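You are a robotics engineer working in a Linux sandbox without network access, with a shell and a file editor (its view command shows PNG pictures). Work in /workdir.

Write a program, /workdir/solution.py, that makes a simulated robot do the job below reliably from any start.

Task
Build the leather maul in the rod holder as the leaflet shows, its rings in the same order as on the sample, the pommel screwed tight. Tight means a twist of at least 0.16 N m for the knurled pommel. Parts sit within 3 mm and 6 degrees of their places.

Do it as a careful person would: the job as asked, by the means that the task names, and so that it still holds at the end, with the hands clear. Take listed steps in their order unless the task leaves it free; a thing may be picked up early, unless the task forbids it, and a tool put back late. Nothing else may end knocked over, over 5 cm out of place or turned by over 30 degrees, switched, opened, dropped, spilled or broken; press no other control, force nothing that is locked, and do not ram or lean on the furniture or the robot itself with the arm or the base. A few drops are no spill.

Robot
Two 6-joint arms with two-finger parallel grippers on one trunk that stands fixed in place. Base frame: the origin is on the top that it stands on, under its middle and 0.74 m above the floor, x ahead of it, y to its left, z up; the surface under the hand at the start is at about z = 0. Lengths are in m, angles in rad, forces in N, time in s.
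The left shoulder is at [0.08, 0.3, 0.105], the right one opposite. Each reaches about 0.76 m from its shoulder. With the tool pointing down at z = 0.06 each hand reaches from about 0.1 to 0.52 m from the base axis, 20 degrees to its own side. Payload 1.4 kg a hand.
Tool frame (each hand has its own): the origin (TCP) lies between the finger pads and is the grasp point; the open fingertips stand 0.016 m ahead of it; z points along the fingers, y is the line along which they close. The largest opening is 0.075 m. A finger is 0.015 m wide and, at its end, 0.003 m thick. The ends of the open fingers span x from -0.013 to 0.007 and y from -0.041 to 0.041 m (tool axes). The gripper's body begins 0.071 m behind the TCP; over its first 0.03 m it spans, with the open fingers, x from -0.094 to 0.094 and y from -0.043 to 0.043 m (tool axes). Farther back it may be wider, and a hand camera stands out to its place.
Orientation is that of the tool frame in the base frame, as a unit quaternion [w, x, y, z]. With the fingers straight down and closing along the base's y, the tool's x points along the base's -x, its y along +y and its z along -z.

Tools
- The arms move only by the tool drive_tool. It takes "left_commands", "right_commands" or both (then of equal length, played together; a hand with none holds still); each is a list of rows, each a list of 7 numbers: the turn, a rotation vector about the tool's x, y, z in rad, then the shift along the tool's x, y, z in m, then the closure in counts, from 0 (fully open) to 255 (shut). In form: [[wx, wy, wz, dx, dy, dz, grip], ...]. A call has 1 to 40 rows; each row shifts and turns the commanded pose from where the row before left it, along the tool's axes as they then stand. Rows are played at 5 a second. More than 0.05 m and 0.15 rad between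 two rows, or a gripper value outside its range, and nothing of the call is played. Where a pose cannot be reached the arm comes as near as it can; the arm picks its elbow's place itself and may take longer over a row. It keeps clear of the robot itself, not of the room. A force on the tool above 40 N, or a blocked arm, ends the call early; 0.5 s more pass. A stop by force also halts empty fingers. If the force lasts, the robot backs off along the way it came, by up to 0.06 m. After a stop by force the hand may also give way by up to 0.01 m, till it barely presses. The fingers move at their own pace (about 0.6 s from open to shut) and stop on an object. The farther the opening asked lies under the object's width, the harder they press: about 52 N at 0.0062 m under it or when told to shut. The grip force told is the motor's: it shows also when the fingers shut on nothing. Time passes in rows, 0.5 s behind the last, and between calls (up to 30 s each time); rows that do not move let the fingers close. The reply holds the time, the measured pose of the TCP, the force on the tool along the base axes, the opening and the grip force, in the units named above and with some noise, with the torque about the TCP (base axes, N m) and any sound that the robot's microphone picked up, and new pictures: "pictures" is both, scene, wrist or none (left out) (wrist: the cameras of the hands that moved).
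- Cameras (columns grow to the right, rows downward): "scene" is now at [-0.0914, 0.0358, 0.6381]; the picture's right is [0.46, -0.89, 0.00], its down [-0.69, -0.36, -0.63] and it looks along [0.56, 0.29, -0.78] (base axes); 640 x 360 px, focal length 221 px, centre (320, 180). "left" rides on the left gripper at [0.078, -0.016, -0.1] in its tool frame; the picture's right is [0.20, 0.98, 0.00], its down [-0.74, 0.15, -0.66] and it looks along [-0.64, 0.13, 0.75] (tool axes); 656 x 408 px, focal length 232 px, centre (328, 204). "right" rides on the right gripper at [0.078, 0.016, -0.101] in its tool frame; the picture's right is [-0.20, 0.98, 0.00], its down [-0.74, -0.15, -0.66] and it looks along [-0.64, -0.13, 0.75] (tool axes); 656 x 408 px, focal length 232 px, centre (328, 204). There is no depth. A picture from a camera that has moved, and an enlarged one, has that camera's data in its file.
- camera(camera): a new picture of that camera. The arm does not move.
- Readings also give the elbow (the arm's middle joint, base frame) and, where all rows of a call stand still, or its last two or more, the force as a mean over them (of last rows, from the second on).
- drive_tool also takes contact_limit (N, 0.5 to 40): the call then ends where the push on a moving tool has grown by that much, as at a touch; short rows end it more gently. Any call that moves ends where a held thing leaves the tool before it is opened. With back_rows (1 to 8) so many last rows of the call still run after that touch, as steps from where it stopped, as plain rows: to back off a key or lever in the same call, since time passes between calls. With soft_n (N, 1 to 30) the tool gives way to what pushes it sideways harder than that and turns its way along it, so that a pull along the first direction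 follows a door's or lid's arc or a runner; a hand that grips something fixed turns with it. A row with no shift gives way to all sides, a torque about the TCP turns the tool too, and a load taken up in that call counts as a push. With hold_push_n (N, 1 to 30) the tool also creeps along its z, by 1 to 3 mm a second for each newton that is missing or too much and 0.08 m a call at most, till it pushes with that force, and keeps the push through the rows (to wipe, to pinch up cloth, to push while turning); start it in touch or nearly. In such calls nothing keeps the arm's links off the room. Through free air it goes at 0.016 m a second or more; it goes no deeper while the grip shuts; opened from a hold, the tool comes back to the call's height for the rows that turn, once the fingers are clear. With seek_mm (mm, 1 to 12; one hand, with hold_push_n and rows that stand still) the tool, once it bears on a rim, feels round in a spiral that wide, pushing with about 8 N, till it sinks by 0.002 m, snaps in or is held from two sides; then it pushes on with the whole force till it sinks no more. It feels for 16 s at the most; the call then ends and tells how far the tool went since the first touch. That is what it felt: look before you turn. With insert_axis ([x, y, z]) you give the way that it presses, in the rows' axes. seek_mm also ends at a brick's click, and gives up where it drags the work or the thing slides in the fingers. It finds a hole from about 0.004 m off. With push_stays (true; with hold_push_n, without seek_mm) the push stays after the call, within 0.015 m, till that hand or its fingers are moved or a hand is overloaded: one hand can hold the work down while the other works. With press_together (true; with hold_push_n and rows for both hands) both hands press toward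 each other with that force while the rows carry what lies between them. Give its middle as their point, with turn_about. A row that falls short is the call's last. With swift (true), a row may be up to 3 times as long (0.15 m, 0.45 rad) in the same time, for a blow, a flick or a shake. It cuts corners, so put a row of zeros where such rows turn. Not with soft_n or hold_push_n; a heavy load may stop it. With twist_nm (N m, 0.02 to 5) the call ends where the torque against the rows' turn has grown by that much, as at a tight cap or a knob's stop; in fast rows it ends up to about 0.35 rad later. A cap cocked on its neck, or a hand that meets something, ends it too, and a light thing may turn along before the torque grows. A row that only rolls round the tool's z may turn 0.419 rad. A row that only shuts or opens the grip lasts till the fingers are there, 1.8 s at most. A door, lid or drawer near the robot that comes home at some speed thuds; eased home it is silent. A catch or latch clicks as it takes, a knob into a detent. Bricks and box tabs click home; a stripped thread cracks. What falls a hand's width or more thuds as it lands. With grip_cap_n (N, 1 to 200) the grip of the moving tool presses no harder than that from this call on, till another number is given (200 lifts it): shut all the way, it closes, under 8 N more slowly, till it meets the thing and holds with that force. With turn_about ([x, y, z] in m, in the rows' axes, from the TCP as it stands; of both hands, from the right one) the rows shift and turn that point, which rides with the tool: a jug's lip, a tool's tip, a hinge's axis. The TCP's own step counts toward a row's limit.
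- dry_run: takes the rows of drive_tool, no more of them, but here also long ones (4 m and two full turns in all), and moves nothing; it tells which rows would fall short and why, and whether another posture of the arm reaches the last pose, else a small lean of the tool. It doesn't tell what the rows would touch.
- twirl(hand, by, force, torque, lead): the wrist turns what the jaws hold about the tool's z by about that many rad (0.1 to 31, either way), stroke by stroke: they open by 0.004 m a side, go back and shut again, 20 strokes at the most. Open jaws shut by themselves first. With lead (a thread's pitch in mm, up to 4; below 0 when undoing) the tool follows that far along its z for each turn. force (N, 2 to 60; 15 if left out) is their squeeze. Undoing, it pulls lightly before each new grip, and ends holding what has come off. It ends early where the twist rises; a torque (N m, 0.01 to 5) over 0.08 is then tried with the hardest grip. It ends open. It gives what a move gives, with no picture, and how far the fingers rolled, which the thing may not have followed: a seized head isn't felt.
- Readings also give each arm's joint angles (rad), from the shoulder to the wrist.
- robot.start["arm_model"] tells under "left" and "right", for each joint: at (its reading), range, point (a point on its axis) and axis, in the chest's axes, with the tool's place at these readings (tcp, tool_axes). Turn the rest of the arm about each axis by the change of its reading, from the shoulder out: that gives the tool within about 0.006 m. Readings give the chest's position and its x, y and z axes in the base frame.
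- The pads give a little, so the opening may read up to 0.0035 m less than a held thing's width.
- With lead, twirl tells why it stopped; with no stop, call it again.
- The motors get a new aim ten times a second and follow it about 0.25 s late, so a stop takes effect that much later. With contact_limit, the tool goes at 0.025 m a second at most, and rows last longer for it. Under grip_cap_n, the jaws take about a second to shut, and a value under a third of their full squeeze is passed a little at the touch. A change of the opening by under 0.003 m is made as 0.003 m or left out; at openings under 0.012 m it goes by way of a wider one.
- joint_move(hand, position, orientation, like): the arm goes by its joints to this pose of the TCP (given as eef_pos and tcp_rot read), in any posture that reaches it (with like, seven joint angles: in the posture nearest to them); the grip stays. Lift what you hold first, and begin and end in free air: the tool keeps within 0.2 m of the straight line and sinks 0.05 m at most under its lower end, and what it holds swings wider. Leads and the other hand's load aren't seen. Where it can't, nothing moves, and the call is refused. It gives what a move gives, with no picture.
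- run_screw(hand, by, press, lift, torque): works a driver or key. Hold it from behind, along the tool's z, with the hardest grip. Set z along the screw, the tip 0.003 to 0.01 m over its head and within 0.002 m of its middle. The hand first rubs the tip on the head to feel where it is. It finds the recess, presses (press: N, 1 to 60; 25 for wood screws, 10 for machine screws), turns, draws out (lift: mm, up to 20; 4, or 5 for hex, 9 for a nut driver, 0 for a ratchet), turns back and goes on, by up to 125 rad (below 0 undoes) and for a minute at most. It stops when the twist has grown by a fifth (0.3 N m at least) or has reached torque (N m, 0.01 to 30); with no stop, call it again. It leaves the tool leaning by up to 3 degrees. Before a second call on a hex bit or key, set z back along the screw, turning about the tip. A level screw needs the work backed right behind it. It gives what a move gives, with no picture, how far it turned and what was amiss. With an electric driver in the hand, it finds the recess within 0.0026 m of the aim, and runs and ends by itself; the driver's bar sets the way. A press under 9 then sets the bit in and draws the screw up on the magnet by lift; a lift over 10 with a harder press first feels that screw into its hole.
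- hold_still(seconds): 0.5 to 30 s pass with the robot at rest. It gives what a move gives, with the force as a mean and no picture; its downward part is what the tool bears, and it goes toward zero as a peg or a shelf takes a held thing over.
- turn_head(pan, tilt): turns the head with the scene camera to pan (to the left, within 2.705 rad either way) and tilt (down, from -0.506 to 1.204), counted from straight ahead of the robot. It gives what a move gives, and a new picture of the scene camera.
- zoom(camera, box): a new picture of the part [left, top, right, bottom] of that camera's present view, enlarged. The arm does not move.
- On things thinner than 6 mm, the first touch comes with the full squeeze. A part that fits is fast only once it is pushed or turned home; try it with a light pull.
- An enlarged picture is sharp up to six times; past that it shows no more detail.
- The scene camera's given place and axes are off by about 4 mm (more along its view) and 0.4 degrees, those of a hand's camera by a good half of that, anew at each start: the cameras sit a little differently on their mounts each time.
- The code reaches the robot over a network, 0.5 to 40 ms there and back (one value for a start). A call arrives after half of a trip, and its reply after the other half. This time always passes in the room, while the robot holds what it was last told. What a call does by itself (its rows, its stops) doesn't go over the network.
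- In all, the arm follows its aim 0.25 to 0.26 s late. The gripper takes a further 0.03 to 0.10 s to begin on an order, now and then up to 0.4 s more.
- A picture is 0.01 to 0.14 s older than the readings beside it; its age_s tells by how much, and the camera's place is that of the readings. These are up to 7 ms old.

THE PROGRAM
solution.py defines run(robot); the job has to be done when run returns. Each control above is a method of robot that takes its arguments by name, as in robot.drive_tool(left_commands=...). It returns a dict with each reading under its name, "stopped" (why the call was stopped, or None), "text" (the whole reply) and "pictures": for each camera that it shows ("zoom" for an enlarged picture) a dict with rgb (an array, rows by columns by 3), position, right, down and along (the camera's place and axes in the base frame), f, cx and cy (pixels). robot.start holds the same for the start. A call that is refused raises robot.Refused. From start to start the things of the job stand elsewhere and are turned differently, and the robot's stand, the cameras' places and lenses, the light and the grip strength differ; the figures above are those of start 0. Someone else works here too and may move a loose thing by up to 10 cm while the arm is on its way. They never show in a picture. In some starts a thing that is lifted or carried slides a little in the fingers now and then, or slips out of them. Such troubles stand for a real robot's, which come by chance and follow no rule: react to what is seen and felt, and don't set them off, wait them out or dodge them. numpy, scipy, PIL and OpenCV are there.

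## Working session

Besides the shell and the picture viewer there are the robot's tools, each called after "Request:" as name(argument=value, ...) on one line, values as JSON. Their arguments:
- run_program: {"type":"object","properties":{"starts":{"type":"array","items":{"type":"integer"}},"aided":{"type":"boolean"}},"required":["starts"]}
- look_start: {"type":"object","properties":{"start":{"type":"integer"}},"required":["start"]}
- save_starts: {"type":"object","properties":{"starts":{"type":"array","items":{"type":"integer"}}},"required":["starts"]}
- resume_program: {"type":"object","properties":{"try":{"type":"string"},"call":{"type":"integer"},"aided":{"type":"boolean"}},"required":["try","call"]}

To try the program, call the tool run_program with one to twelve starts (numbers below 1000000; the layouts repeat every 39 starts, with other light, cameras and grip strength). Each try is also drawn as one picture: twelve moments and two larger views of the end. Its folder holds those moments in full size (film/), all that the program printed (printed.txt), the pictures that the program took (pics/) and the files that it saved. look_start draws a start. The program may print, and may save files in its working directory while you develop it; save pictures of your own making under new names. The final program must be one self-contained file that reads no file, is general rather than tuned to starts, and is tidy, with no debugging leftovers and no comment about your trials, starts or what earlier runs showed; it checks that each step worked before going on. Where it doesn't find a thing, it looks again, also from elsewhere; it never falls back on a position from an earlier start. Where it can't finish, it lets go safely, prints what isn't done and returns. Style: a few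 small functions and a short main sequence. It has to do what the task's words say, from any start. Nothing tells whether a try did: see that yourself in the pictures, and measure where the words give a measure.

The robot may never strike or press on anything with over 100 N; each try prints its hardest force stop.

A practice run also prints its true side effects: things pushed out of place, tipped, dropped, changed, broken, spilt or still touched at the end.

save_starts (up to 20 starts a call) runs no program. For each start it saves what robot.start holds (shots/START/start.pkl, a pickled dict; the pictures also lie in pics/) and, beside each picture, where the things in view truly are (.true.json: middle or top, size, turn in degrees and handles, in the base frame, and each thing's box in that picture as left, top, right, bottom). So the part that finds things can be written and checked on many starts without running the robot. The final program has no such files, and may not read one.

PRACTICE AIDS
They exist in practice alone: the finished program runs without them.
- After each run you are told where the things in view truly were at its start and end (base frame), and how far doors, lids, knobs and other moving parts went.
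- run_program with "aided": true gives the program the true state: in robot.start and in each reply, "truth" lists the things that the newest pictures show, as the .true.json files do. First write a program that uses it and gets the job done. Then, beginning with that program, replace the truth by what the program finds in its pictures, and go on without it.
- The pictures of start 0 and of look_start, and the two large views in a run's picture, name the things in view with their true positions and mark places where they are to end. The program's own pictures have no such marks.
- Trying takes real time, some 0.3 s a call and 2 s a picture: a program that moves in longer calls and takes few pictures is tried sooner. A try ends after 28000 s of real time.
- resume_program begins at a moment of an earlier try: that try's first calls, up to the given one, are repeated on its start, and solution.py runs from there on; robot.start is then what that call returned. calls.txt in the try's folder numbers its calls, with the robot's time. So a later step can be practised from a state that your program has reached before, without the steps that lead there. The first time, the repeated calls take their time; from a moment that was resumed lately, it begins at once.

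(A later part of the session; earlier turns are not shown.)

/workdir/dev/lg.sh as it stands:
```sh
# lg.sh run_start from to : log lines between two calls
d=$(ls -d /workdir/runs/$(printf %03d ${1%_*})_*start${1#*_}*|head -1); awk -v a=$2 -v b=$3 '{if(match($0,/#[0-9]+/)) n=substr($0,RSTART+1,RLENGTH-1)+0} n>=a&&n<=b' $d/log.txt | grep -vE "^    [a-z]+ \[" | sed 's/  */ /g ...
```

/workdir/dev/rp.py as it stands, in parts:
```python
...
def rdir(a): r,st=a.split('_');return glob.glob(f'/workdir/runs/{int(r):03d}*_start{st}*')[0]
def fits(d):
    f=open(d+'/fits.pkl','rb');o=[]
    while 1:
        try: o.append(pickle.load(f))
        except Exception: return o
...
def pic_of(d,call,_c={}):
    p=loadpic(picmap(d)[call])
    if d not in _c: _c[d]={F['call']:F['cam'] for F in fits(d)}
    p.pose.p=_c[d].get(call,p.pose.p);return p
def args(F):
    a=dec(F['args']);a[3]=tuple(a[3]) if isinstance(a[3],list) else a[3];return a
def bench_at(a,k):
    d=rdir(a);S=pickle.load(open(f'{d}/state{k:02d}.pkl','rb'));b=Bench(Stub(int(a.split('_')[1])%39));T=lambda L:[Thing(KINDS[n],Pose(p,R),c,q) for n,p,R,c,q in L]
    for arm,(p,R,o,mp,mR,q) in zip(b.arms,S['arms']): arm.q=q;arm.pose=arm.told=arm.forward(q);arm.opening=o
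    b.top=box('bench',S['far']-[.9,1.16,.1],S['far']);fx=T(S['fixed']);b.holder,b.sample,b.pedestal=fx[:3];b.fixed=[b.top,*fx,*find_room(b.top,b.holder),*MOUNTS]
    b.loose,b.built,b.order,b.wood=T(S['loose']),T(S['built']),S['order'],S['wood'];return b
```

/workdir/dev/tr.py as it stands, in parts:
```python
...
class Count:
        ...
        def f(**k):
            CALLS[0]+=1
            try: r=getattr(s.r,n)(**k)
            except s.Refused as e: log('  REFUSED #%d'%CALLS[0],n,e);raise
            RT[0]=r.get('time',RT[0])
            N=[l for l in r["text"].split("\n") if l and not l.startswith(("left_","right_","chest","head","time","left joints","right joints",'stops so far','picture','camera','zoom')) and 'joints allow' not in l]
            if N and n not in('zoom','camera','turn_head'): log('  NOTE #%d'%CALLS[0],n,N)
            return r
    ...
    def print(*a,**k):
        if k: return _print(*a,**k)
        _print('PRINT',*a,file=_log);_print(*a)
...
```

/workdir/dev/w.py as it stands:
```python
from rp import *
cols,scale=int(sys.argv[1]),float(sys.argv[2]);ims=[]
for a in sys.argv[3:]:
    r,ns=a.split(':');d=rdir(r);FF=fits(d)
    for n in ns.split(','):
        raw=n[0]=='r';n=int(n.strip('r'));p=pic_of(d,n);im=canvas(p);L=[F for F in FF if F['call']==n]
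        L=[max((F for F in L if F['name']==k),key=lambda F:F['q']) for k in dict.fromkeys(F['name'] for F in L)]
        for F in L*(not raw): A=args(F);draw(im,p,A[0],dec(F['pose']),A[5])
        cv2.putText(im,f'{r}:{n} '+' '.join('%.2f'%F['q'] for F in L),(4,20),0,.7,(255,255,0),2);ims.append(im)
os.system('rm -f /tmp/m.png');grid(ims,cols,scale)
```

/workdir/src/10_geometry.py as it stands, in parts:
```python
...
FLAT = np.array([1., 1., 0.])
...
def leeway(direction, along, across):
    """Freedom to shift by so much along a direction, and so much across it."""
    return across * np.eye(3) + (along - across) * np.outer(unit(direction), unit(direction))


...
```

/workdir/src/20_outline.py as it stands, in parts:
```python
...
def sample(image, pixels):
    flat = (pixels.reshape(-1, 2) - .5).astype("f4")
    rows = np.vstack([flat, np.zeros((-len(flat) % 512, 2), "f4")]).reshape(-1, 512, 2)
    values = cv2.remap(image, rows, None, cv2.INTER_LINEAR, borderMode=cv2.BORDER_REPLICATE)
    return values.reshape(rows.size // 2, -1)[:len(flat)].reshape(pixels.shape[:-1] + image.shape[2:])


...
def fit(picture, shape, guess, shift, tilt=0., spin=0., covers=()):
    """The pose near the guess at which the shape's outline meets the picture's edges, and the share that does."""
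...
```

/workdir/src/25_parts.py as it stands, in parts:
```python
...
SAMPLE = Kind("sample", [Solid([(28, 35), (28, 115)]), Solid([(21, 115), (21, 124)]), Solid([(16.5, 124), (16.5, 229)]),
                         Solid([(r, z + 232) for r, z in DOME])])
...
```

```bash
cd /workdir; sh dev/lg.sh 37_164 14 70 150; echo; sh dev/lg.sh 37_157 758 782 150
```

```text
 fit #14 s ring_order sample q0.65 d [0.23 0.8 0.] tilt 0.0
 survey #14 ['black' 'red' 'black' 'brown' 'tan' 'tan' 'brown' 'black' 'red' 'black'] 
STEP 0 rod None #14 sim 14 real 61
 NOTE #15 dry_run ['every row is in reach']
 NOTE #16 dry_run ['every row is in reach']
 PICK left [385.55 484.35 0.] lean 62 heading -2 [61.81 0. 36.86]
 travel #17 left [317.9 487. 100.7] [2.25 -0.16 3.97]
 fit #18 l locate rod q0.80 d [5.88 5.18 9.7] tilt 2.9
 glide #19 [1.57 3.75 5.29] [-0.4 0.7 -0.7] [0.0 0.04 -0.13]
 fit #20 l locate rod q0.66 d [-0.15 -0.23 -0.63] tilt 0.3
 glide #21 [0.66 1.01 2.32] [-0.2 0.4 -1.0] [0.02 0.02 -0.03]
 nudge #24 [0.74 -0.3 1.43]
 glide #25 [1.44 -0.36 1.23] [-1.0 -1.0 -0.6] [0.01 -0.01 0.06]
 jaws #26 0.0093
 glide #27 [1. 1.4 4.2] [0.5 0.9 -3.5] [0.03 -0.01 0.01]
 fit #28 l see_held rod q0.61 d [0.45 0.03 3.52] tilt 0.2
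 fit #28 l see_held rod q0.63 d [0.18 -0.02 3.58] tilt 0.2
 fit #28 l see_held rod q0.63 d [0.17 -0.01 3.58] tilt 0.2
 fit #28 l see_held rod q0.62 d [0.49 0.04 3.51] tilt 0.2
 travel #29 left [307.1 57.1 148.4] [-0.33 3.08 -4.11]
 fit #30 l see_held rod q0.63 d [0.13 0.73 -0.24] tilt 0.2
 fit #30 l see_held rod q0.72 d [-0.01 0.84 -0.21] tilt 0.3
 fit #30 l see_held rod q0.71 d [-0.03 0.9 -0.19] tilt 0.3
 fit #30 l see_held rod q0.68 d [0.09 0.85 -0.23] tilt 0.2
 glide #31 [-0.76 -0.84 -0.61] [1.7 0.5 -0.6] [0.02 0.03 0.0]
 fit #32 l see_held rod q0.67 d [-0.82 -0.48 -0.12] tilt 0.2
 fit #32 l look holder q0.66 d [0.14 -8.8 10.34] tilt 3.1
 look #32 miss [-13.94 27.21 17.82] held [59.2 -0.39 34.82]
 glide #33 [-0.79 -2.2 1.42] [-0.1 -1.0 -1.4] [0.07 0.04 0.12]
 fit #34 l see_held rod q0.65 d [0.59 0.18 0.35] tilt 0.1
 fit #34 l look holder q0.59 d [1.12 1.73 0.96] tilt 0.3
 look #34 miss [-15.11 20.87 11.46] held [58.82 0.2 34.81]
 glide #35 [1.84 -0.38 4.88] [0.0 -0.8 -3.5] [0.04 0.03 0.02]
 fit #36 l see_held rod q0.66 d [-0.16 -0.06 -0.07] tilt 0.1
 fit #36 l look holder q0.59 d [1.01 -0.08 -0.98] tilt 0.2
 look #36 miss [-4.15 0.93 4.11] held [58.9 0.03 34.82]
 nudge #40 [-0.14 0.18 -0.31]
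 fit #41 l see_held rod q0.65 d [-0.15 -0.07 -0.27] tilt 0.1
 fit #41 l look holder q0.60 d [-1.14 -0.76 -0.52] tilt 0.0
 look #41 miss [1.11 0.58 3.55] held [59.15 -0.13 34.91]
 nudge #45 [-0.35 -0.35 -0.38]
 fit #46 l see_held rod q0.64 d [0.12 -0.02 0.2] tilt 0.1
 fit #46 l look holder q0.62 d [1.09 1.04 0.29] tilt 0.1
 look #46 miss [-0.54 -0.76 3.28] held [58.93 -0.04 34.89]
 nudge #47 [-0.19 0.24 -0.18]
 fit #48 l see_held rod q0.61 d [-0.62 0.74 0.51] tilt 0.4
 fit #48 l look holder q0.60 d [-0.12 -0.26 0.18] tilt 0.0
 look #48 miss [-0.34 0.74 3.56] held [58.86 -0.19 33.82]
 nudge #51 [-0.01 0.1 0.35]
 fit #52 l see_held rod q0.64 d [0.34 -0.47 -0.46] tilt 0.4
 fit #52 l look holder q0.59 d [-0.8 -0.47 -0.07] tilt 0.1
 look #52 miss [1.17 0.02 2.22] held [59.04 -0.13 34.53]
 nudge #54 [-0.01 0.21 0.88]
 nudge #55 [-1.09 0.29 -0.47]
 glide #56 [0.2 0.48 -3.93] [-0.7 1.7 1.1] [0.14 0.1 0.0]
 fit #57 l see_held rod q0.65 d [0.37 -0.28 0.11] tilt 0.1
 look #57 miss [0.6 -1.24 -3.] held [58.77 0.05 34.88]
 NOTE #58 drive_tool ['the left tool went since the first touch: [0.0005 -0.0011 -0.0007]']
 press #59 [305.5 56. 98.5]
 fit #60 l see_held rod q0.51 d [0.95 0.78 -4.23] tilt 3.6
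 look #60 miss [7.54 -7.69 -14.51] held [62.94 1.12 35.79]
 push #60 0.014509356818350139
 glide #61 [-0.96 2.42 -7.09] [-0.6 0.8 -3.1] [-0.07 -0.11 -0.05]
 jaws #62 0.0354
 glide #63 [-2.61 -0.14 -5.52] [-0.5 -0.1 1.7] [-0.01 -0.03 -0.01]
 fit #64 s landed rod q0.29 d [-0.06 0.45 -17.23] tilt 0.0
 landed #64 False
 travel #65 left [320.5 255.9 582.4] [-3.07 0.84 2.84]
 fit #66 s landed rod q0.29 d [-0.07 0.51 -17.14] tilt 0.0
 landed #66 False
TROUBLE #66 the rod is not in its place
PRINT Setback: the rod is not in its place.
 fit #67 s landed rod q0.29 d [-0.07 0.51 -17.19] tilt 0.0
 landed #67 False

 fit #758 s landed ring q0.80 d [-0.01 -0.02 -0.37] tilt 0.0
 landed #758 True
STEP 12 leather ring tan #758 sim 636 real 966
 NOTE #759 dry_run ['left hand would fall short: row 4 5 6 7 8 (row 4: the arm would meet the other arm; short by 0.031 m and 0.035 rad; another postu
 NOTE #760 dry_run ['left hand would fall short: row 4 5 6 7 8 (row 4: the arm would meet the other arm; short by 0.033 m and 0.017 rad; another postu
 NOTE #761 dry_run ['left hand would fall short: row 4 5 6 7 8 (row 4: the arm would meet the other arm; short by 0.031 m and 0.07 rad; another postur
 NOTE #762 dry_run ['left hand would fall short: row 4 5 6 7 8 (row 4: the arm would meet the other arm; short by 0.032 m and 0.07 rad; no clear postu
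 NOTE #763 dry_run ['left hand would fall short: row 4 5 6 7 8 (row 4: the arm would meet the other arm; short by 0.024 m and 0.035 rad; another postu
 NOTE #764 dry_run ['left hand would fall short: row 4 5 6 7 8 (row 4: the arm would meet the other arm; short by 0.033 m and 0.035 rad; another postu
 NOTE #765 dry_run ['left hand would fall short: row 4 5 6 7 8 (row 4: the arm would meet the other arm; short by 0.03 m and 0.052 rad; another postur
 NOTE #766 dry_run ['left hand would fall short: row 4 5 6 7 8 (row 4: the arm would meet the other arm; short by 0.036 m and 0.035 rad; another postu
 NOTE #767 dry_run ['left hand would fall short: row 4 5 6 7 8 (row 4: the arm would meet the other arm; short by 0.027 m and 0.052 rad; no clear post
 NOTE #768 dry_run ['left hand would fall short: row 4 5 6 7 8 (row 4: the arm would meet the other arm; short by 0.032 m and 0.07 rad; no clear postu
 NOTE #769 dry_run ['every row is in reach']
 NOTE #770 dry_run ['every row is in reach']
 NOTE #771 dry_run ['every row is in reach']
 NOTE #772 dry_run ['every row is in reach']
 NOTE #773 dry_run ['every row is in reach']
 PICK right [218.62 -276.76 6.33] lean 44 heading -30 [3.25 0. 16.97]
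 travel #774 right [208.8 -268.2 75.8] [0.99 -4.62 -0.17]
 fit #775 r locate ring q0.77 d [-0.5 -12.78 -3.58] tilt 4.4
 glide #776 [0.65 -1.58 0.78] [-2.0 0.8 -0.8] [0.04 0.05 -0.01]
 fit #777 r locate ring q0.68 d [-0.06 2.65 -0.6] tilt 0.2
 glide #778 [0.04 -2.22 -0.19] [1.8 -0.5 0.1] [0.06 0.1 0.06]
 NOTE #780 drive_tool ["right hand out of reach approached as far as the arm can: row 1 (row 1: the arm would meet the robot's body; short by 0.004 m 
TROUBLE #781 a pose is out of reach
PRINT Setback: a pose is out of reach.
 glide #782 [1.75 1.22 1.18] [-2.9 -0.3 -0.6] [-0.07 0.04 -0.04]
```

View /workdir/runs/037_start164/film.png

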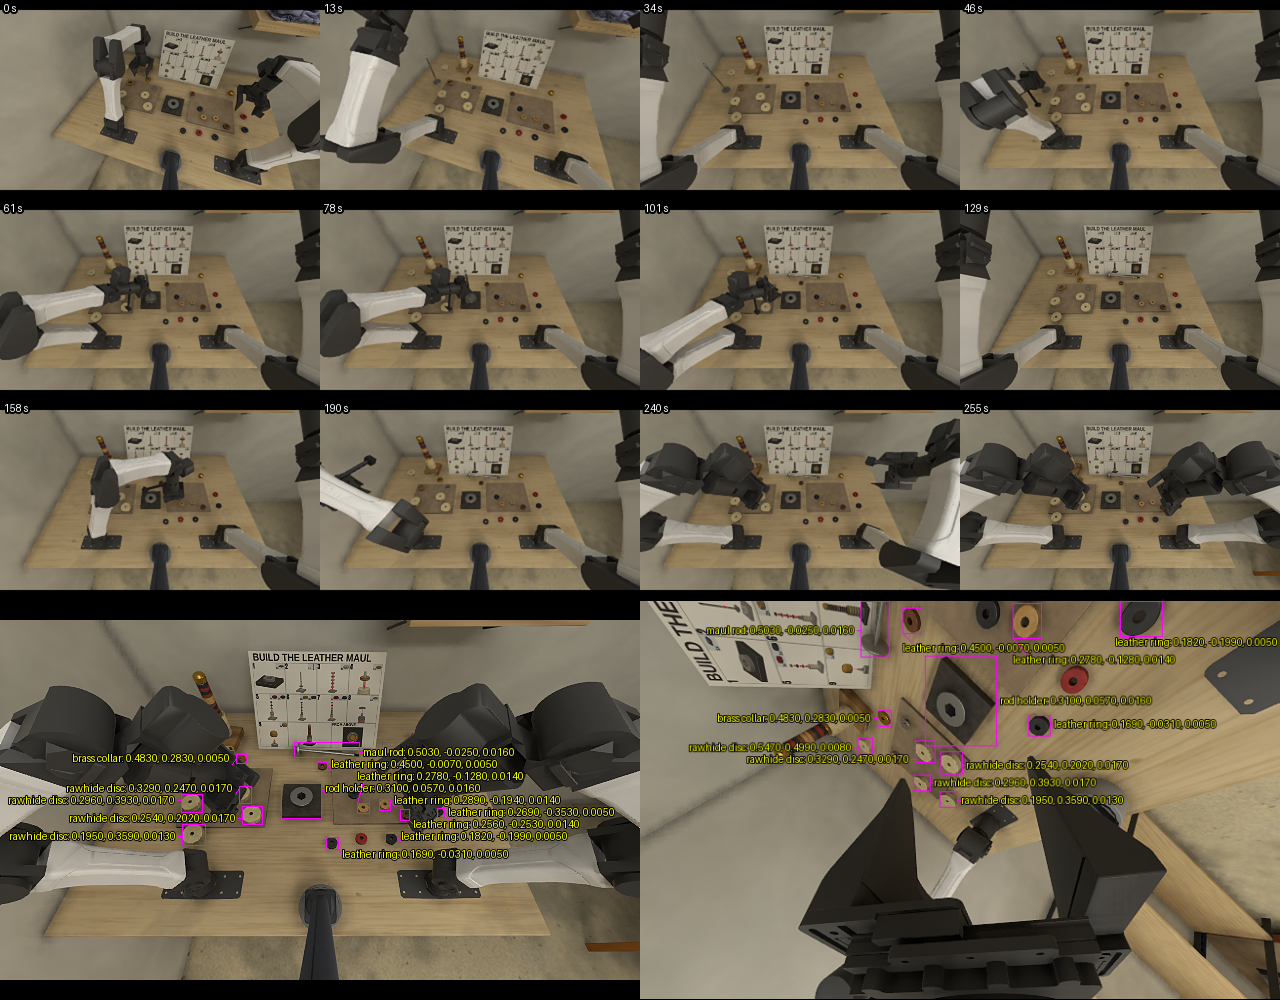

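```bash
cd /workdir/dev; python w.py 2 .9 37_164:48,52,57,60; sed -n 55,63p ../runs/037_start164/calls.txt | cut -c1-250
```

```text
55 76.3 s drive_tool
56 77.7 s drive_tool
57 77.7 s zoom
58 96.0 s drive_tool
59 96.7 s joint_move
60 96.7 s zoom
61 98.4 s drive_tool
62 99.3 s drive_tool
63 101.2 s drive_tool
```

View /tmp/m.png

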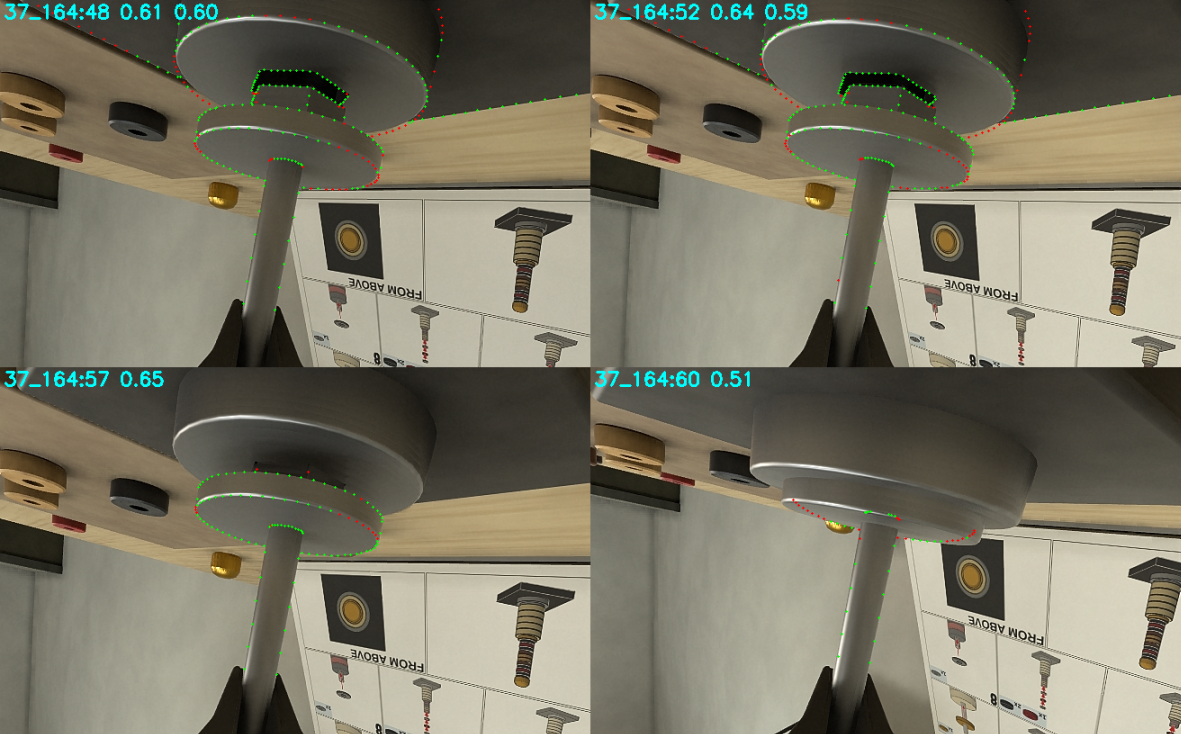

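```bash
cd /workdir; for d in runs/03[457]_*; do echo "== $d"; awk '/^STEP 0/{p=1} /^STEP 1/{p=0} p' $d/log.txt | grep -E "look #|push|press|glide|landed|TROUBLE" | grep -B4 -A5 " push" | sed 's/  */ /g; s/\[ /[/g; s/,//g; s/held.*//' | cut -c1-60 | tr '\n' '|' | cut -c1-620; echo; done
```

```text
== runs/034_start157
 look #43 miss [0.24 -0.44 3.17] | glide #45 [-0.36 -0.12 -1.34] [0.2 2.4 -3.2]| look #46 miss [1.59 -0.5 -6. ] | look #47 miss [1.57 -0.46 -5.99] | push #47 0.005990642317944116| glide #48 [-0.99 0.06 -0.74] [0.5 -0.2 -3.5]| glide #50 [1.29 -0.78 4.11] [0.7 0.6 -0.8]| fit #51 s landed rod q0.79 d [-0.05 -0.15 -1.46] tilt 0.0| landed #51 True|

== runs/034_start158
 look #38 miss [0.46 -0.19 3.03] | glide #40 [0.38 -0.37 0.33] [0.2 -0.8 -2.6]| look #41 miss [-0.21 0.62 -7.47] | look #42 miss [-0.08 0.69 -7.62] | push #42 0.007621125198523631| glide #43 [-0.56 -0.57 -0.86] [-1.1 -0.2 -1.5]| glide #45 [1.91 2.41 4.4 ] [0.8 0.2 -0.6]| fit #46 s landed rod q0.80 d [-0.27 0.73 -2.21] tilt 0.0| landed #46 True|

== runs/034_start164
 look #40 miss [0.33 0.16 3.22] | glide #42 [-0.73 0.02 -0.75] [0.8 -0.3 -1.9]| look #43 miss [1.13 -0.29 -6.53] | look #44 miss [1.5 -0.66 -6.69] | push #44 0.006688795080739784| glide #45 [-0.43 0.7 -1.24] [1.0 -0.1 -3.4]| glide #47 [-3.31 -0.35 -4.89] [-1.6 -0.9 -0.7]| fit #48 s landed rod q0.62 d [-0.18 1.29 0.86] tilt 0.0| landed #48 True|

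== runs/034_start165
 glide #42 [-0.18 0.71 -4.55] [-0.6 1.3 -0.3]| look #43 miss [-0.13 -0.49 -2.37] | press #45 [307.2 153.2 104.6]| look #46 miss [0.93 -1.11 -10.4 ] | push #46 0.010395525444074592| glide #47 [-0.95 0.12 -1.69] [0.1 0.6 -0.5]| glide #49 [-1.19 -2.19 -0.26] [-0.3 -1.4 -1.4]| fit #50 s landed rod q0.68 d [-0.03 0.08 0.54] tilt 0.0| landed #50 True|

== runs/035_start157
 look #46 miss [0.01 -0.13 2.11] | glide #48 [-0.02 -0.88 1.59] [0.6 1.6 -3.3] [0.08 0.07 0.01| look #49 miss [0.45 1.08 -8.75] | look #50 miss [0.35 1.12 -8.74] | push #50 0.00874384142966875| glide #51 [-0.29 -0.99 -1.2 ] [0.6 -3.8 -1.7] [0.08 -0.02 0| glide #53 [2.07 1.29 3.11] [1.0 -2.6 -1.7] [0.02 0.01 0.05]| fit #54 s landed rod q0.82 d [0.04 0.11 -0.86] tilt 0.0| landed #54 True|

== runs/035_start158
 look #36 miss [0.39 0.26 3.03] | glide #38 [-0.06 -0.56 1.4 ] [0.4 -2.7 -3.0] [0.0 -0.02 0.0| look #39 miss [0.2 0.52 -8.4 ] | look #40 miss [0.06 0.48 -8.37] | push #40 0.008371630164218408| glide #41 [-0.6 -0.74 -1.3 ] [0.1 -0.8 -2.4] [-0.03 0.0 -0.| glide #43 [1.59 -0.27 5.41] [1.2 -0.2 0.0] [0.01 0.07 -0.04| fit #44 s landed rod q0.81 d [-0.2 0.52 -1.09] tilt 0.0| landed #44 True|

== runs/035_start164
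 look #37 miss [-0.06 0.03 3.5 ] | glide #39 [-0.56 -0.2 -0.82] [0.9 0.0 -2.1] [-0.04 0.03 0.0| look #40 miss [1.34 -0.9 -6.77] | look #41 miss [1.52 -1.55 -6.95] | push #41 0.0069539345164185695| glide #42 [-1.11 0.83 -1.68] [0.0 0.1 -3.5] [-0.07 0.02 -0.| glide #44 [-2.64 -1.03 -5.45] [0.1 0.4 -0.5] [-0.02 -0.02 0| fit #45 s landed rod q0.63 d [-0.17 1.2 0.81] tilt 0.0| landed #45 True|

== runs/035_start165
 look #35 miss [0.13 -0.41 2.54] | glide #37 [0.71 0.41 -1.7 ] [-0.1 -0.6 -1.3] [0.05 0.06 -0.| look #38 miss [-0.13 -0.42 -5.65] | look #39 miss [-0.12 -0.34 -5.7 ] | push #39 0.005696944041499591| glide #40 [-0.4 -0.87 -0.99] [0.2 -1.3 -2.0] [0.03 0.0 0.04| glide #42 [1.79 0.92 2.25] [0.6 1.1 -1.6] [0.0 0.03 -0.04]| fit #43 s landed rod q0.80 d [0.04 -0.09 -0.24] tilt 0.0| landed #43 True|

== runs/037_start156
 look #76 miss [0.02 -0.26 3.3 ] | glide #78 [0.06 -0.75 2.21] [0.0 0.7 -2.0] [-0.02 -0.04 -0.| look #79 miss [-0.61 1.33 -9.24] | look #80 miss [-0.6 1.48 -9.3 ] | push #80 0.009296437121134538| glide #81 [0.53 -1.11 -1.33] [0.6 -0.2 -1.5] [-0.04 0.0 0.0| glide #83 [-2.84 -0.97 2.55] [1.6 2.8 -0.4] [-0.05 0.02 -0.| fit #84 s landed rod q0.63 d [0.84 -1.37 1.13] tilt 0.0| landed #84 True|

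== runs/037_start157
 look #49 miss [-0.34 0.1 -10.26] | glide #51 [0.28 -1.01 1.08] [-0.7 -1.8 -2.4] [0.02 0.01 0.0| look #52 miss [-0.52 0.65 -8.2 ] | look #53 miss [-0.5 0.67 -8.2 ] | push #53 0.0081982378176601| glide #54 [-0.44 -1. -1.78] [0.0 2.2 0.4] [-0.1 0.06 0.02]| glide #56 [2.6 -0.08 4.44] [0.8 -1.1 -2.0] [0.05 0.09 0.04]| fit #57 s landed rod q0.76 d [-0.1 -0.29 -1.57] tilt 0.0| landed #57 True|

== runs/037_start163
 look #78 miss [0.18 0.53 3.11] | glide #80 [0.11 -0.35 -0.89] [1.1 1.5 -1.2] [-0.03 0.0 0.0]| look #81 miss [0.23 0.44 -5.65] | look #82 miss [0.33 0.45 -5.68] | push #82 0.005677677196892411| glide #83 [-0.52 -0.69 -1.03] [0.5 0.2 -1.8] [0.01 0.11 -0.| glide #85 [2.73 -0.26 2.33] [1.8 3.0 -1.4] [0.0 0.05 -0.1]| fit #86 s landed rod q0.58 d [-0.15 0.56 -0.12] tilt 0.0| landed #86 True|

== runs/037_start164
 glide #56 [0.2 0.48 -3.93] [-0.7 1.7 1.1] [0.14 0.1 0.0]| look #57 miss [0.6 -1.24 -3. ] | press #59 [305.5 56. 98.5]| look #60 miss [7.54 -7.69 -14.51] | push #60 0.014509356818350139| glide #61 [-0.96 2.42 -7.09] [-0.6 0.8 -3.1] [-0.07 -0.11 -| glide #63 [-2.61 -0.14 -5.52] [-0.5 -0.1 1.7] [-0.01 -0.03 | fit #64 s landed rod q0.29 d [-0.06 0.45 -17.23] tilt 0.0| landed #64 False| fit #66 s landed rod q0.29 d [-0.07 0.51 -17.14] tilt 0.0|
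```

```bash
cd /workdir; grep -E "STEP|TROUBLE|PICK|survey|^    [a-z]+ \[" runs/037_start156/log.txt | sed 's/  */ /g; s/\[ /[/g' | cut -c1-520 | awk '!/PICK/ || NR<8'; sh dev/lg.sh 37_156 15 100 130 | grep -vE "fit|dry_run" | head -50
```

```text
 survey #14 ['red', 'black', 'brown', 'tan', 'tan', 'brown', 'black', 'red', 'black', 'tan'] 
 red [291 -176 0] 0.85; red [372 -195 0] 0.84; collar [410 686 0] 0.82; disc [206 364 9] 0.80; tan [258 49 9] 0.80; tan [262 117 9] 0.80; disc [181 502 9] 0.79; disc [371 443 9] 0.77; black [168 -184 0] 0.77; disc [282 409 9] 0.75; black [404 211 0] 0.75; black [352 29 9] 0.75; black [415 -18 5] 0.74 tilt15; rod [411 569 0] 0.73; brown [88 21 0] 0.72; washer [357 374 19] 0.70; disc [310 707 0] 0.68; pommel [403 -96 6] 0.66 tilt33; brown [184 80 9] 0.66; stand [360 554 7] 0.55
STEP 0 rod None #14 sim 14 real 63
 PICK left [410.88 568.99 0. ] lean 62 heading 15 [61.81 0. 36.86]
 PICK right [270. -60. 9.] lean 62 heading 75 [54.74 0. 33.11]
STEP 1 rawhide disc None #84 sim 117 real 184
 PICK left [309.55 706.87 0. ] lean 40 heading 30 [4.75 0. 18.82]
STEP 2 rawhide disc None #129 sim 164 real 242
STEP 3 rawhide disc None #165 sim 202 real 297
STEP 4 rawhide disc None #197 sim 234 real 345
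STEP 5 rawhide disc None #237 sim 273 real 398
STEP 6 brass collar None #276 sim 328 real 477
STEP 7 leather ring red #313 sim 368 real 530
STEP 8 leather ring black #388 sim 424 real 616
STEP 9 leather ring brown #429 sim 468 real 698
STEP 10 leather ring tan #466 sim 503 real 768
STEP 11 leather ring tan #496 sim 533 real 822
STEP 12 leather ring brown #536 sim 572 real 886
STEP 13 leather ring black #576 sim 622 real 960
STEP 14 leather ring red #653 sim 682 real 1082
STEP 15 leather ring black #753 sim 761 real 1190
STEP 16 leather ring tan #805 sim 806 real 1266
 log('STEP',len(b.built),kind.name,name,'#%d'%CALLS[0],'sim %.0f real %.0f'%(RT[0],time.time()-_t0));dump(b,'state%02d.pkl'%len(b.built));return _add(b,kind,name)
 PICK left [410.88 568.99 0.] lean 62 heading 15 [61.81 0. 36.86]
 travel #20 left [345.1 552.1 102.] [3.05 -0.73 2.84]
 glide #22 [2.13 3.87 5.03] [-1.3 -1.0 -0.9] [-0.01 0.0 0.0]
 glide #24 [1.26 1.87 2.74] [-0.2 -0.7 -1.1] [-0.02 0.04 -0.04]
 nudge #27 [-0.27 0.16 1.53]
 glide #28 [0.72 -0.11 -2.16] [-2.1 -1.8 -1.7] [0.06 -0.11 0.04]
 jaws #29 0.0094
 glide #30 [-0.3 0.4 5.1] [0.3 0.3 -4.1] [0.0 -0.02 0.01]
 travel #35 left [263. -57.8 130.1] [4.38 -0.33 4.23]
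 glide #37 [0.48 -0.44 0.2] [1.2 0.6 -0.8] [0.09 0.03 -0.07]
 nudge #37 [0.82 -1.01 -1.77]
 press #39 [268.4 -61.5 77.2]
 jaws #40 0.0353
 glide #41 [0.36 1.94 -2.68] [-0.2 -2.0 1.1] [-0.01 0.06 -0.01]
 PICK right [270. -60. 9.] lean 62 heading 75 [54.74 0. 33.11]
 travel #44 right [251.8 -124.4 103.7] [1.32 1.28 2.02]
 glide #46 [2.56 0.23 1.9] [0.4 -0.3 -0.1] [0.0 -0.04 0.04]
 glide #48 [1.63 -0.56 2.44] [0.7 1.1 -0.3] [-0.04 0.01 -0.02]
 nudge #51 [0.43 0.81 2.17]
 glide #52 [0.63 -0.49 0.56] [1.2 0.2 -0.3] [0.04 0.02 0.01]
 jaws #53 0.0094
 glide #54 [-0.2 1.1 0.9] [-0.8 0.0 -2.7] [-0.01 -0.03 -0.01]
 travel #56 left [312.3 257.4 589.9] [5.35 -0.51 -4.52]
 travel #57 right [257.1 212.7 135.4] [4.93 0.55 -1.01]
 glide #59 [-3.3 0.05 7.97] [1.9 3.9 -3.6] [0.02 0.01 -0.02]
 look #60 miss [-2.78 -34.8 5.17] held [49.43 -0.98 31.41]
 glide #61 [3.22 -0.73 8.78] [2.6 3.5 -3.1] [-0.08 0.14 0.01]
 look #62 miss [-6.53 -27.55 2.19] held [49.61 -0.7 31.49]
 glide #63 [2.21 3.18 -1.53] [-2.4 -5.0 -2.4] [0.0 -0.01 0.03]
 look #64 miss [-1. -0.84 11.03] held [49.59 -0.66 31.49]
 nudge #69 [-0.68 0.18 -0.95]
 look #70 miss [1.97 -0.09 3.86] held [50.02 -0.75 31.43]
 nudge #75 [0.5 0.22 -0.4]
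 look #76 miss [0.02 -0.26 3.3] held [49.75 -0.72 31.17]
 nudge #77 [-0.17 -0.17 0.99]
 glide #78 [0.06 -0.75 2.21] [0.0 0.7 -2.0] [-0.02 -0.04 -0.02]
 look #79 miss [-0.61 1.33 -9.24] held [49.22 -0.41 32.13]
 look #80 miss [-0.6 1.48 -9.3] held [49.19 -0.42 32.29]
 push #80 0.009296437121134538
 glide #81 [0.53 -1.11 -1.33] [0.6 -0.2 -1.5] [-0.04 0.0 0.0]
 jaws #82 0.0356
 glide #83 [-2.84 -0.97 2.55] [1.6 2.8 -0.4] [-0.05 0.02 -0.08]
 landed #84 True
STEP 1 rawhide disc None #84 sim 117 real 184
 PICK left [309.55 706.87 0.] lean 40 heading 30 [4.75 0. 18.82]
 travel #87 left [297. 698.8 68.2] [5.24 3.84 4.27]
 glide #89 [0.58 -0.38 0.37] [-1.1 0.3 -0.5] [0.02 -0.03 -0.08]
 glide #91 [0.29 -0.54 -2.] [-0.9 -0.9 0.1] [0.03 -0.04 -0.09]
 nudge #94 [0.81 -0.09 -1.32]
 glide #95 [-0.11 -1.34 -2.] [-0.2 -0.4 0.6] [0.03 0.02 -0.03]
```

```bash
cd /workdir/dev; sh lg.sh 37_156 0 14 150; python w.py 2 1 37_156:14 37_163:14; cat w.py u2.py sv.py
```

```text
 fit #14 s ring_order sample q0.29 d [0.73 -0.95 0.] tilt 0.0
 survey #14 ['red' 'black' 'brown' 'tan' 'tan' 'brown' 'black' 'red' 'black' 'tan'] 
STEP 0 rod None #14 sim 14 real 63
from rp import *
cols,scale=int(sys.argv[1]),float(sys.argv[2]);ims=[]
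for a in sys.argv[3:]:
    r,ns=a.split(':');d=rdir(r);FF=fits(d)
    for n in ns.split(','):
        raw=n[0]=='r';n=int(n.strip('r'));p=pic_of(d,n);im=canvas(p);L=[F for F in FF if F['call']==n]
        L=[max((F for F in L if F['name']==k),key=lambda F:F['q']) for k in dict.fromkeys(F['name'] for F in L)]
        for F in L*(not raw): A=args(F);draw(im,p,A[0],dec(F['pose']),A[5])
        cv2.putText(im,f'{r}:{n} '+' '.join('%.2f'%F['q'] for F in L),(4,20),0,.7,(255,255,0),2);ims.append(im)
os.system('rm -f /tmp/m.png');grid(ims,cols,scale)
import sys,json,glob,pickle,os
sys.path.insert(0,'/workdir/dev')
for f in sorted(glob.glob('/workdir/src/[0-8]*.py')): exec(compile(open(f).read(),f,'exec'))
np.set_printoptions(precision=2,suppress=True,linewidth=170)
def loadpic(f):
    p=json.load(open(f[:-4]+'.json'));p['rgb']=cv2.imread(f)[:,:,::-1].copy();o=Picture(p);o.file=f;return o
def onplane(pic,uv,z):
    d=pic.ray(np.array(uv,float));return pic.pose.p+d*(z-pic.pose.p[2])/d[2]
def canvas(pic,g=1.3): return np.clip(pic.rgb[:,:,::-1]*g,0,255).astype('u1').copy()
def draw(im,pic,shape,pose,covers=()):
    P,t=outline(pic,shape,pose,covers)
    if len(P)==0: return im
    at=pic.project(pose@P);off,cl=nearest_edges(cv2.GaussianBlur(pic.lab,(0,0),1),at,t,2)
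    for u,o,c in zip(at,off,cl): cv2.circle(im,tuple(int(v) for v in u),1,(0,255,0) if c>.3 and abs(o)<1.2 else (0,0,255),-1)
    return im
def grid(ims,cols,scale=1,out='/tmp/m.png'):
    h=max(i.shape[0] for i in ims);w=max(i.shape[1] for i in ims)
    M=np.zeros((h*((len(ims)+cols-1)//cols),w*cols,3),'u1')
    for k,i in enumerate(ims): M[k//cols*h:k//cols*h+i.shape[0],k%cols*w:k%cols*w+i.shape[1]]=i
    cv2.imwrite(out,cv2.resize(M,None,fx=scale,fy=scale,interpolation=cv2.INTER_AREA if scale<1 else cv2.INTER_CUBIC))
class Stub:
    def dry_run(s,**k): return {'text':''}
    def __init__(s,n):
        s.start=pickle.load(open(f'/workdir/shots/{n}/start.pkl','rb'))
def arms_of(n):
    r=Stub(n);return [Arm(r,h) for h in('left','right')]
def survey_dir(n): return (glob.glob(f'/workdir/runs/029_start{156+n}')+glob.glob(f'/workdir/runs/0[12][0129]_start{117+n}')+glob.glob(f'/workdir/runs/018_start{n}'))[0]
def tiles_of(n): return [loadpic(f) for f in sorted(glob.glob(survey_dir(n)+'/pics/*zoom.png'))]
def truth_of(n):
    T=pickle.load(open(survey_dir(n)+'/truth.pkl','rb'))[0];o=[]
    for f in glob.glob(f'/workdir/shots/{n}/pics/*.true.json'):
        j=json.load(open(f));T=T+(j if isinstance(j,list) else j.get('things',[]))
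    for t in T:
        if 'centre' in t and not any(u['name']==t['name'] and norm(np.subtract(u['centre'],t['centre']))<.012 for u in o): o.append(t)
    return o
def wide_of(n): return loadpic(sorted(glob.glob(survey_dir(n)+'/pics/*scene.png'))[-1])
def view_of(n,_c={}):
    if not _c: _c.update(pickle.load(open('/tmp/views.pkl','rb')))
    return Picture(_c[n])
def crop(im,u,r=70,s=1.5,text=''):
    u=np.array(u).astype(int)+r;c=cv2.resize(cv2.copyMakeBorder(im,r,r,r,r,0)[max(u[1]-r,0):u[1]+r,max(u[0]-r,0):u[0]+r],None,fx=s,fy=s)
    cv2.putText(c,text,(2,14),0,.45,(255,255,0),1);return c
def scan_of(n):
    v=view_of(n);return Scan(v,np.median(v.rgb[550:700,700:1000],(0,1)).astype('f4'))
def parked_arms(n):
    A=arms_of(n)
    for a,q in zip(A,pickle.load(open(survey_dir(n)+'/truth.pkl','rb'))[1]): a.q=q;a.pose=a.told=a.forward(q)
    return A
KINDS={k.name:k for k in(ROD,DISC,COLLAR,RING,WASHER,POMMEL,STAND,HOLDER,MAT,LEAFLET,SAMPLE,PEDESTAL)}
def saved(n):
    T,far=pickle.load(open(f'/tmp/fix{n}.pkl','rb'));return [Thing(KINDS[k],Pose(p,R),c,q) for k,p,R,q,c in T],far
def bench_of(n,rod=True):
    b=Bench(Stub(n));T,far=saved(n)
    for a in b.arms: a.q=PARKED.copy();a.pose=a.told=a.forward(a.q)
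    b.top=box('bench',far-[.9,1.16,.1],far);b.holder,b.sample,b.pedestal=T[:3];fx=[t for t in T if t.colour is None]
    b.fixed=[b.top,*fx,*find_room(b.top,b.holder),*MOUNTS]
    for t in T:
        if t.colour is not None and b.missing(t.kind): b.loose.append(t)
    if rod and n!=31: b.loose.append(Thing(ROD,Pose(*pickle.load(open(f'/tmp/rod{n}.pkl','rb')))))
    return b
# runs the real survey on saved pictures; saves /tmp/svN.pkl
from u2 import *
import time
for n in map(int,sys.argv[1:]):
    t0=time.time();b=Bench(Stub(n));b.arms=parked_arms(n);view=view_of(n)
    import u2;u2.photograph=lambda r:[None];u2.overhead=lambda p:view;u2.ring_order=lambda *a:['x']
    _spot=Bench.spot;S=[]
    def spot(self,scan,kinds): S.extend(_spot(self,scan,kinds));return S
    b.spot=lambda scan,kinds:spot(b,scan,kinds)
    try: b.survey()
    except Trouble as e: print(n,e);continue
    TT=truth_of(n);H=np.array([t['centre'] for t in TT if t['name']=='rod holder'][0])*FLAT;off=b.holder.pose.p-H;o=[]
    for m in [t for t in b.fixed if t.kind is MAT]:
        d=(m.pose.p-b.holder.pose.p)*1e3
        if abs(d[0]-22)>16 or abs(abs(d[1])-234)>9 or m.quality<.4: o.append('M%s %.2f'%(d.round(),m.quality))
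    for kind in(*PARTS,STAND):
        Q=[round(float(p.quality),2) for p in S if p.kind is kind]+[0]*11;o+=['%s %s/%s'%(kind.name[-4:],Q[kind.count-1],Q[kind.count])]*(Q[kind.count-1]<.55 or Q[kind.count]>.42)
    L=sorted(leather(p.colour) for p in b.loose if p.kind is RING);c=[L.count(k) for k in('black','red','brown','tan')]
    if c!=[4,2,2,2]: o.append(str(c))
    for t in TT:
        if t['name'] in('rawhide disc','brass collar','leather ring','maul rod'):
            p=min(b.loose,key=lambda p:norm(p.middle-off-t['centre']));d=p.middle-off-t['centre'];tl=angle(p.pose.axis,UP)/DEG;tt=min(t['tilt'],180-t['tilt'])
            if p.kind.name not in t['name'] or norm(d)>.013 or abs(min(tl,180-tl)-tt)>8: o.append('!%s %s t%d: %s t%d'%(t['name'][-4:],t['centre'],tt,(d*1e3).round(),tl))
    o and print(n,*o,flush=True)
    pickle.dump(([(t.kind.name,t.pose.p,t.pose.R,t.quality,t.colour) for t in b.fixed[1:-7]+[s for s in S if s.kind is not ROD]],b.top.corners.max(0)),open(f'/tmp/fix{n}.pkl','wb'))
    for r in S:
        if r.kind is ROD: pickle.dump((r.pose.p,r.pose.R),open(f'/tmp/rod{n}.pkl','wb'))
```

View /tmp/m.png

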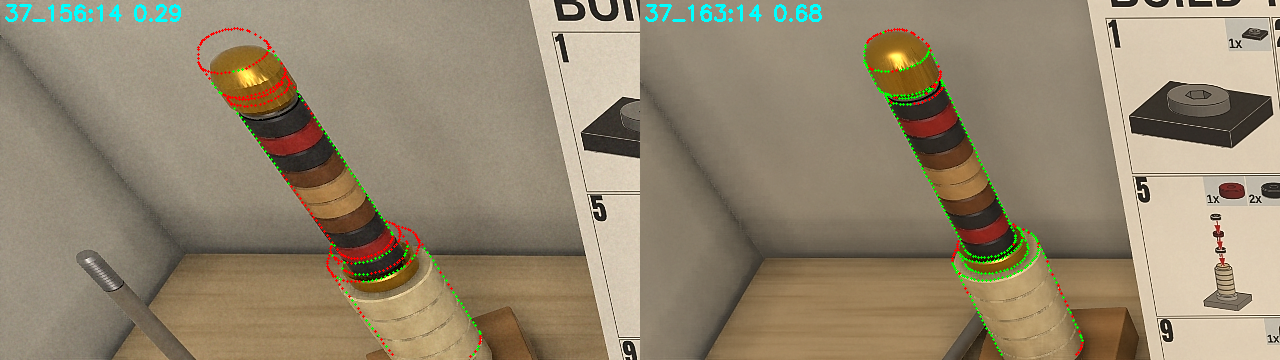

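```bash
cd /workdir/dev; cat rp.py dbg.py; python - <<'E'
from rp import *
d=rdir('37_156');p=pic_of(d,14);F=[f for f in fits(d) if f['call']==14][0];A=args(F);print(A[1].p)
for s in(.003,.008,.015,.025):
    pose,q=fit(p,SAMPLE.shape,A[1],leeway((A[1].p-p.pose.p)*FLAT,s,.003)*FLAT);print(s,pose.p*1e3,q)
b=bench_at('37_156',0);print(b.pedestal.pose.p,b.pedestal.quality,b.sample.quality)
E
```

```text
from u2 import *
def dec(o):
    if isinstance(o,list): return [dec(x) for x in o]
    if isinstance(o,dict):
        c=globals()[o['@']];return c(**{k:(v if k=='profile' else dec(v)) for k,v in o.items() if k!='@'})
    return o
def rdir(a): r,st=a.split('_');return glob.glob(f'/workdir/runs/{int(r):03d}*_start{st}*')[0]
def fits(d):
    f=open(d+'/fits.pkl','rb');o=[]
    while 1:
        try: o.append(pickle.load(f))
        except Exception: return o
def picmap(d,_c={}):
    if d not in _c:
        zs=[int(l.split()[0]) for l in open(d+'/calls.txt') if l.split()[-1]=='zoom'];fs=sorted(glob.glob(d+'/pics/*zoom.png'),key=lambda f:int(os.path.basename(f).split('_')[0]))
        _c[d]=dict(zip(zs[::-1],fs[::-1]))
    return _c[d]
def pic_of(d,call,_c={}):
    p=loadpic(picmap(d)[call])
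    if d not in _c: _c[d]={F['call']:F['cam'] for F in fits(d)}
    p.pose.p=_c[d].get(call,p.pose.p);return p
def args(F):
    a=dec(F['args']);a[3]=tuple(a[3]) if isinstance(a[3],list) else a[3];return a
def bench_at(a,k):
    d=rdir(a);S=pickle.load(open(f'{d}/state{k:02d}.pkl','rb'));b=Bench(Stub(int(a.split('_')[1])%39));T=lambda L:[Thing(KINDS[n],Pose(p,R),c,q) for n,p,R,c,q in L]
    for arm,(p,R,o,mp,mR,q) in zip(b.arms,S['arms']): arm.q=q;arm.pose=arm.told=arm.forward(q);arm.opening=o
    b.top=box('bench',S['far']-[.9,1.16,.1],S['far']);fx=T(S['fixed']);b.holder,b.sample,b.pedestal=fx[:3];b.fixed=[b.top,*fx,*find_room(b.top,b.holder),*MOUNTS]
    b.loose,b.built,b.order,b.wood=T(S['loose']),T(S['built']),S['order'],S['wood'];return b


np.set_printoptions(precision=2, suppress=True, linewidth=170)
def notes(r): return [l for l in r["text"].split("\n") if not l.startswith(("left_","right_","chest","head","time","left joints","right joints"))]
def thing(T,n): return [(t['centre']) for t in T if n in t['name']]
_N=[0]
def show(pic,*items):
    im=np.clip(pic.rgb[:,:,::-1]*1.3,0,255).astype('u1').copy();lab=cv2.GaussianBlur(pic.lab,(0,0),1)
    for shape,pose,*covers in items:
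        P,t=outline(pic,shape,pose,covers)
        if len(P)==0: continue
        at=pic.project(pose@P);off,cl=nearest_edges(lab,at,t,2)
        for u,o,c in zip(at,off,cl): cv2.circle(im,tuple(int(v) for v in u),1,(0,255,0) if c>.3 and abs(o)<1.2 else (0,0,255),-1)
    _N[0]+=1;cv2.imwrite('dbg%03d.jpg'%_N[0],im);return _N[0]
def resumed(robot):
    robot.start.setdefault('pictures',{})
    for h in('left','right'):
        if h not in robot.start['pictures']: robot.start['pictures'][h]=robot.camera(camera=h)['pictures'][h]
[0.56 0.54 0.  ]
0.003 [557.97 542.76   0.  ] 0.2882985081185563
0.008 [541.02 529.03   0.  ] 0.6324268850340224
0.015 [541.03 529.03   0.  ] 0.6309104026585327
0.025 [541.03 529.03   0.  ] 0.6325461429992447
[0.56 0.54 0.  ] 0.3577740883084664 0.35436090281039834
```

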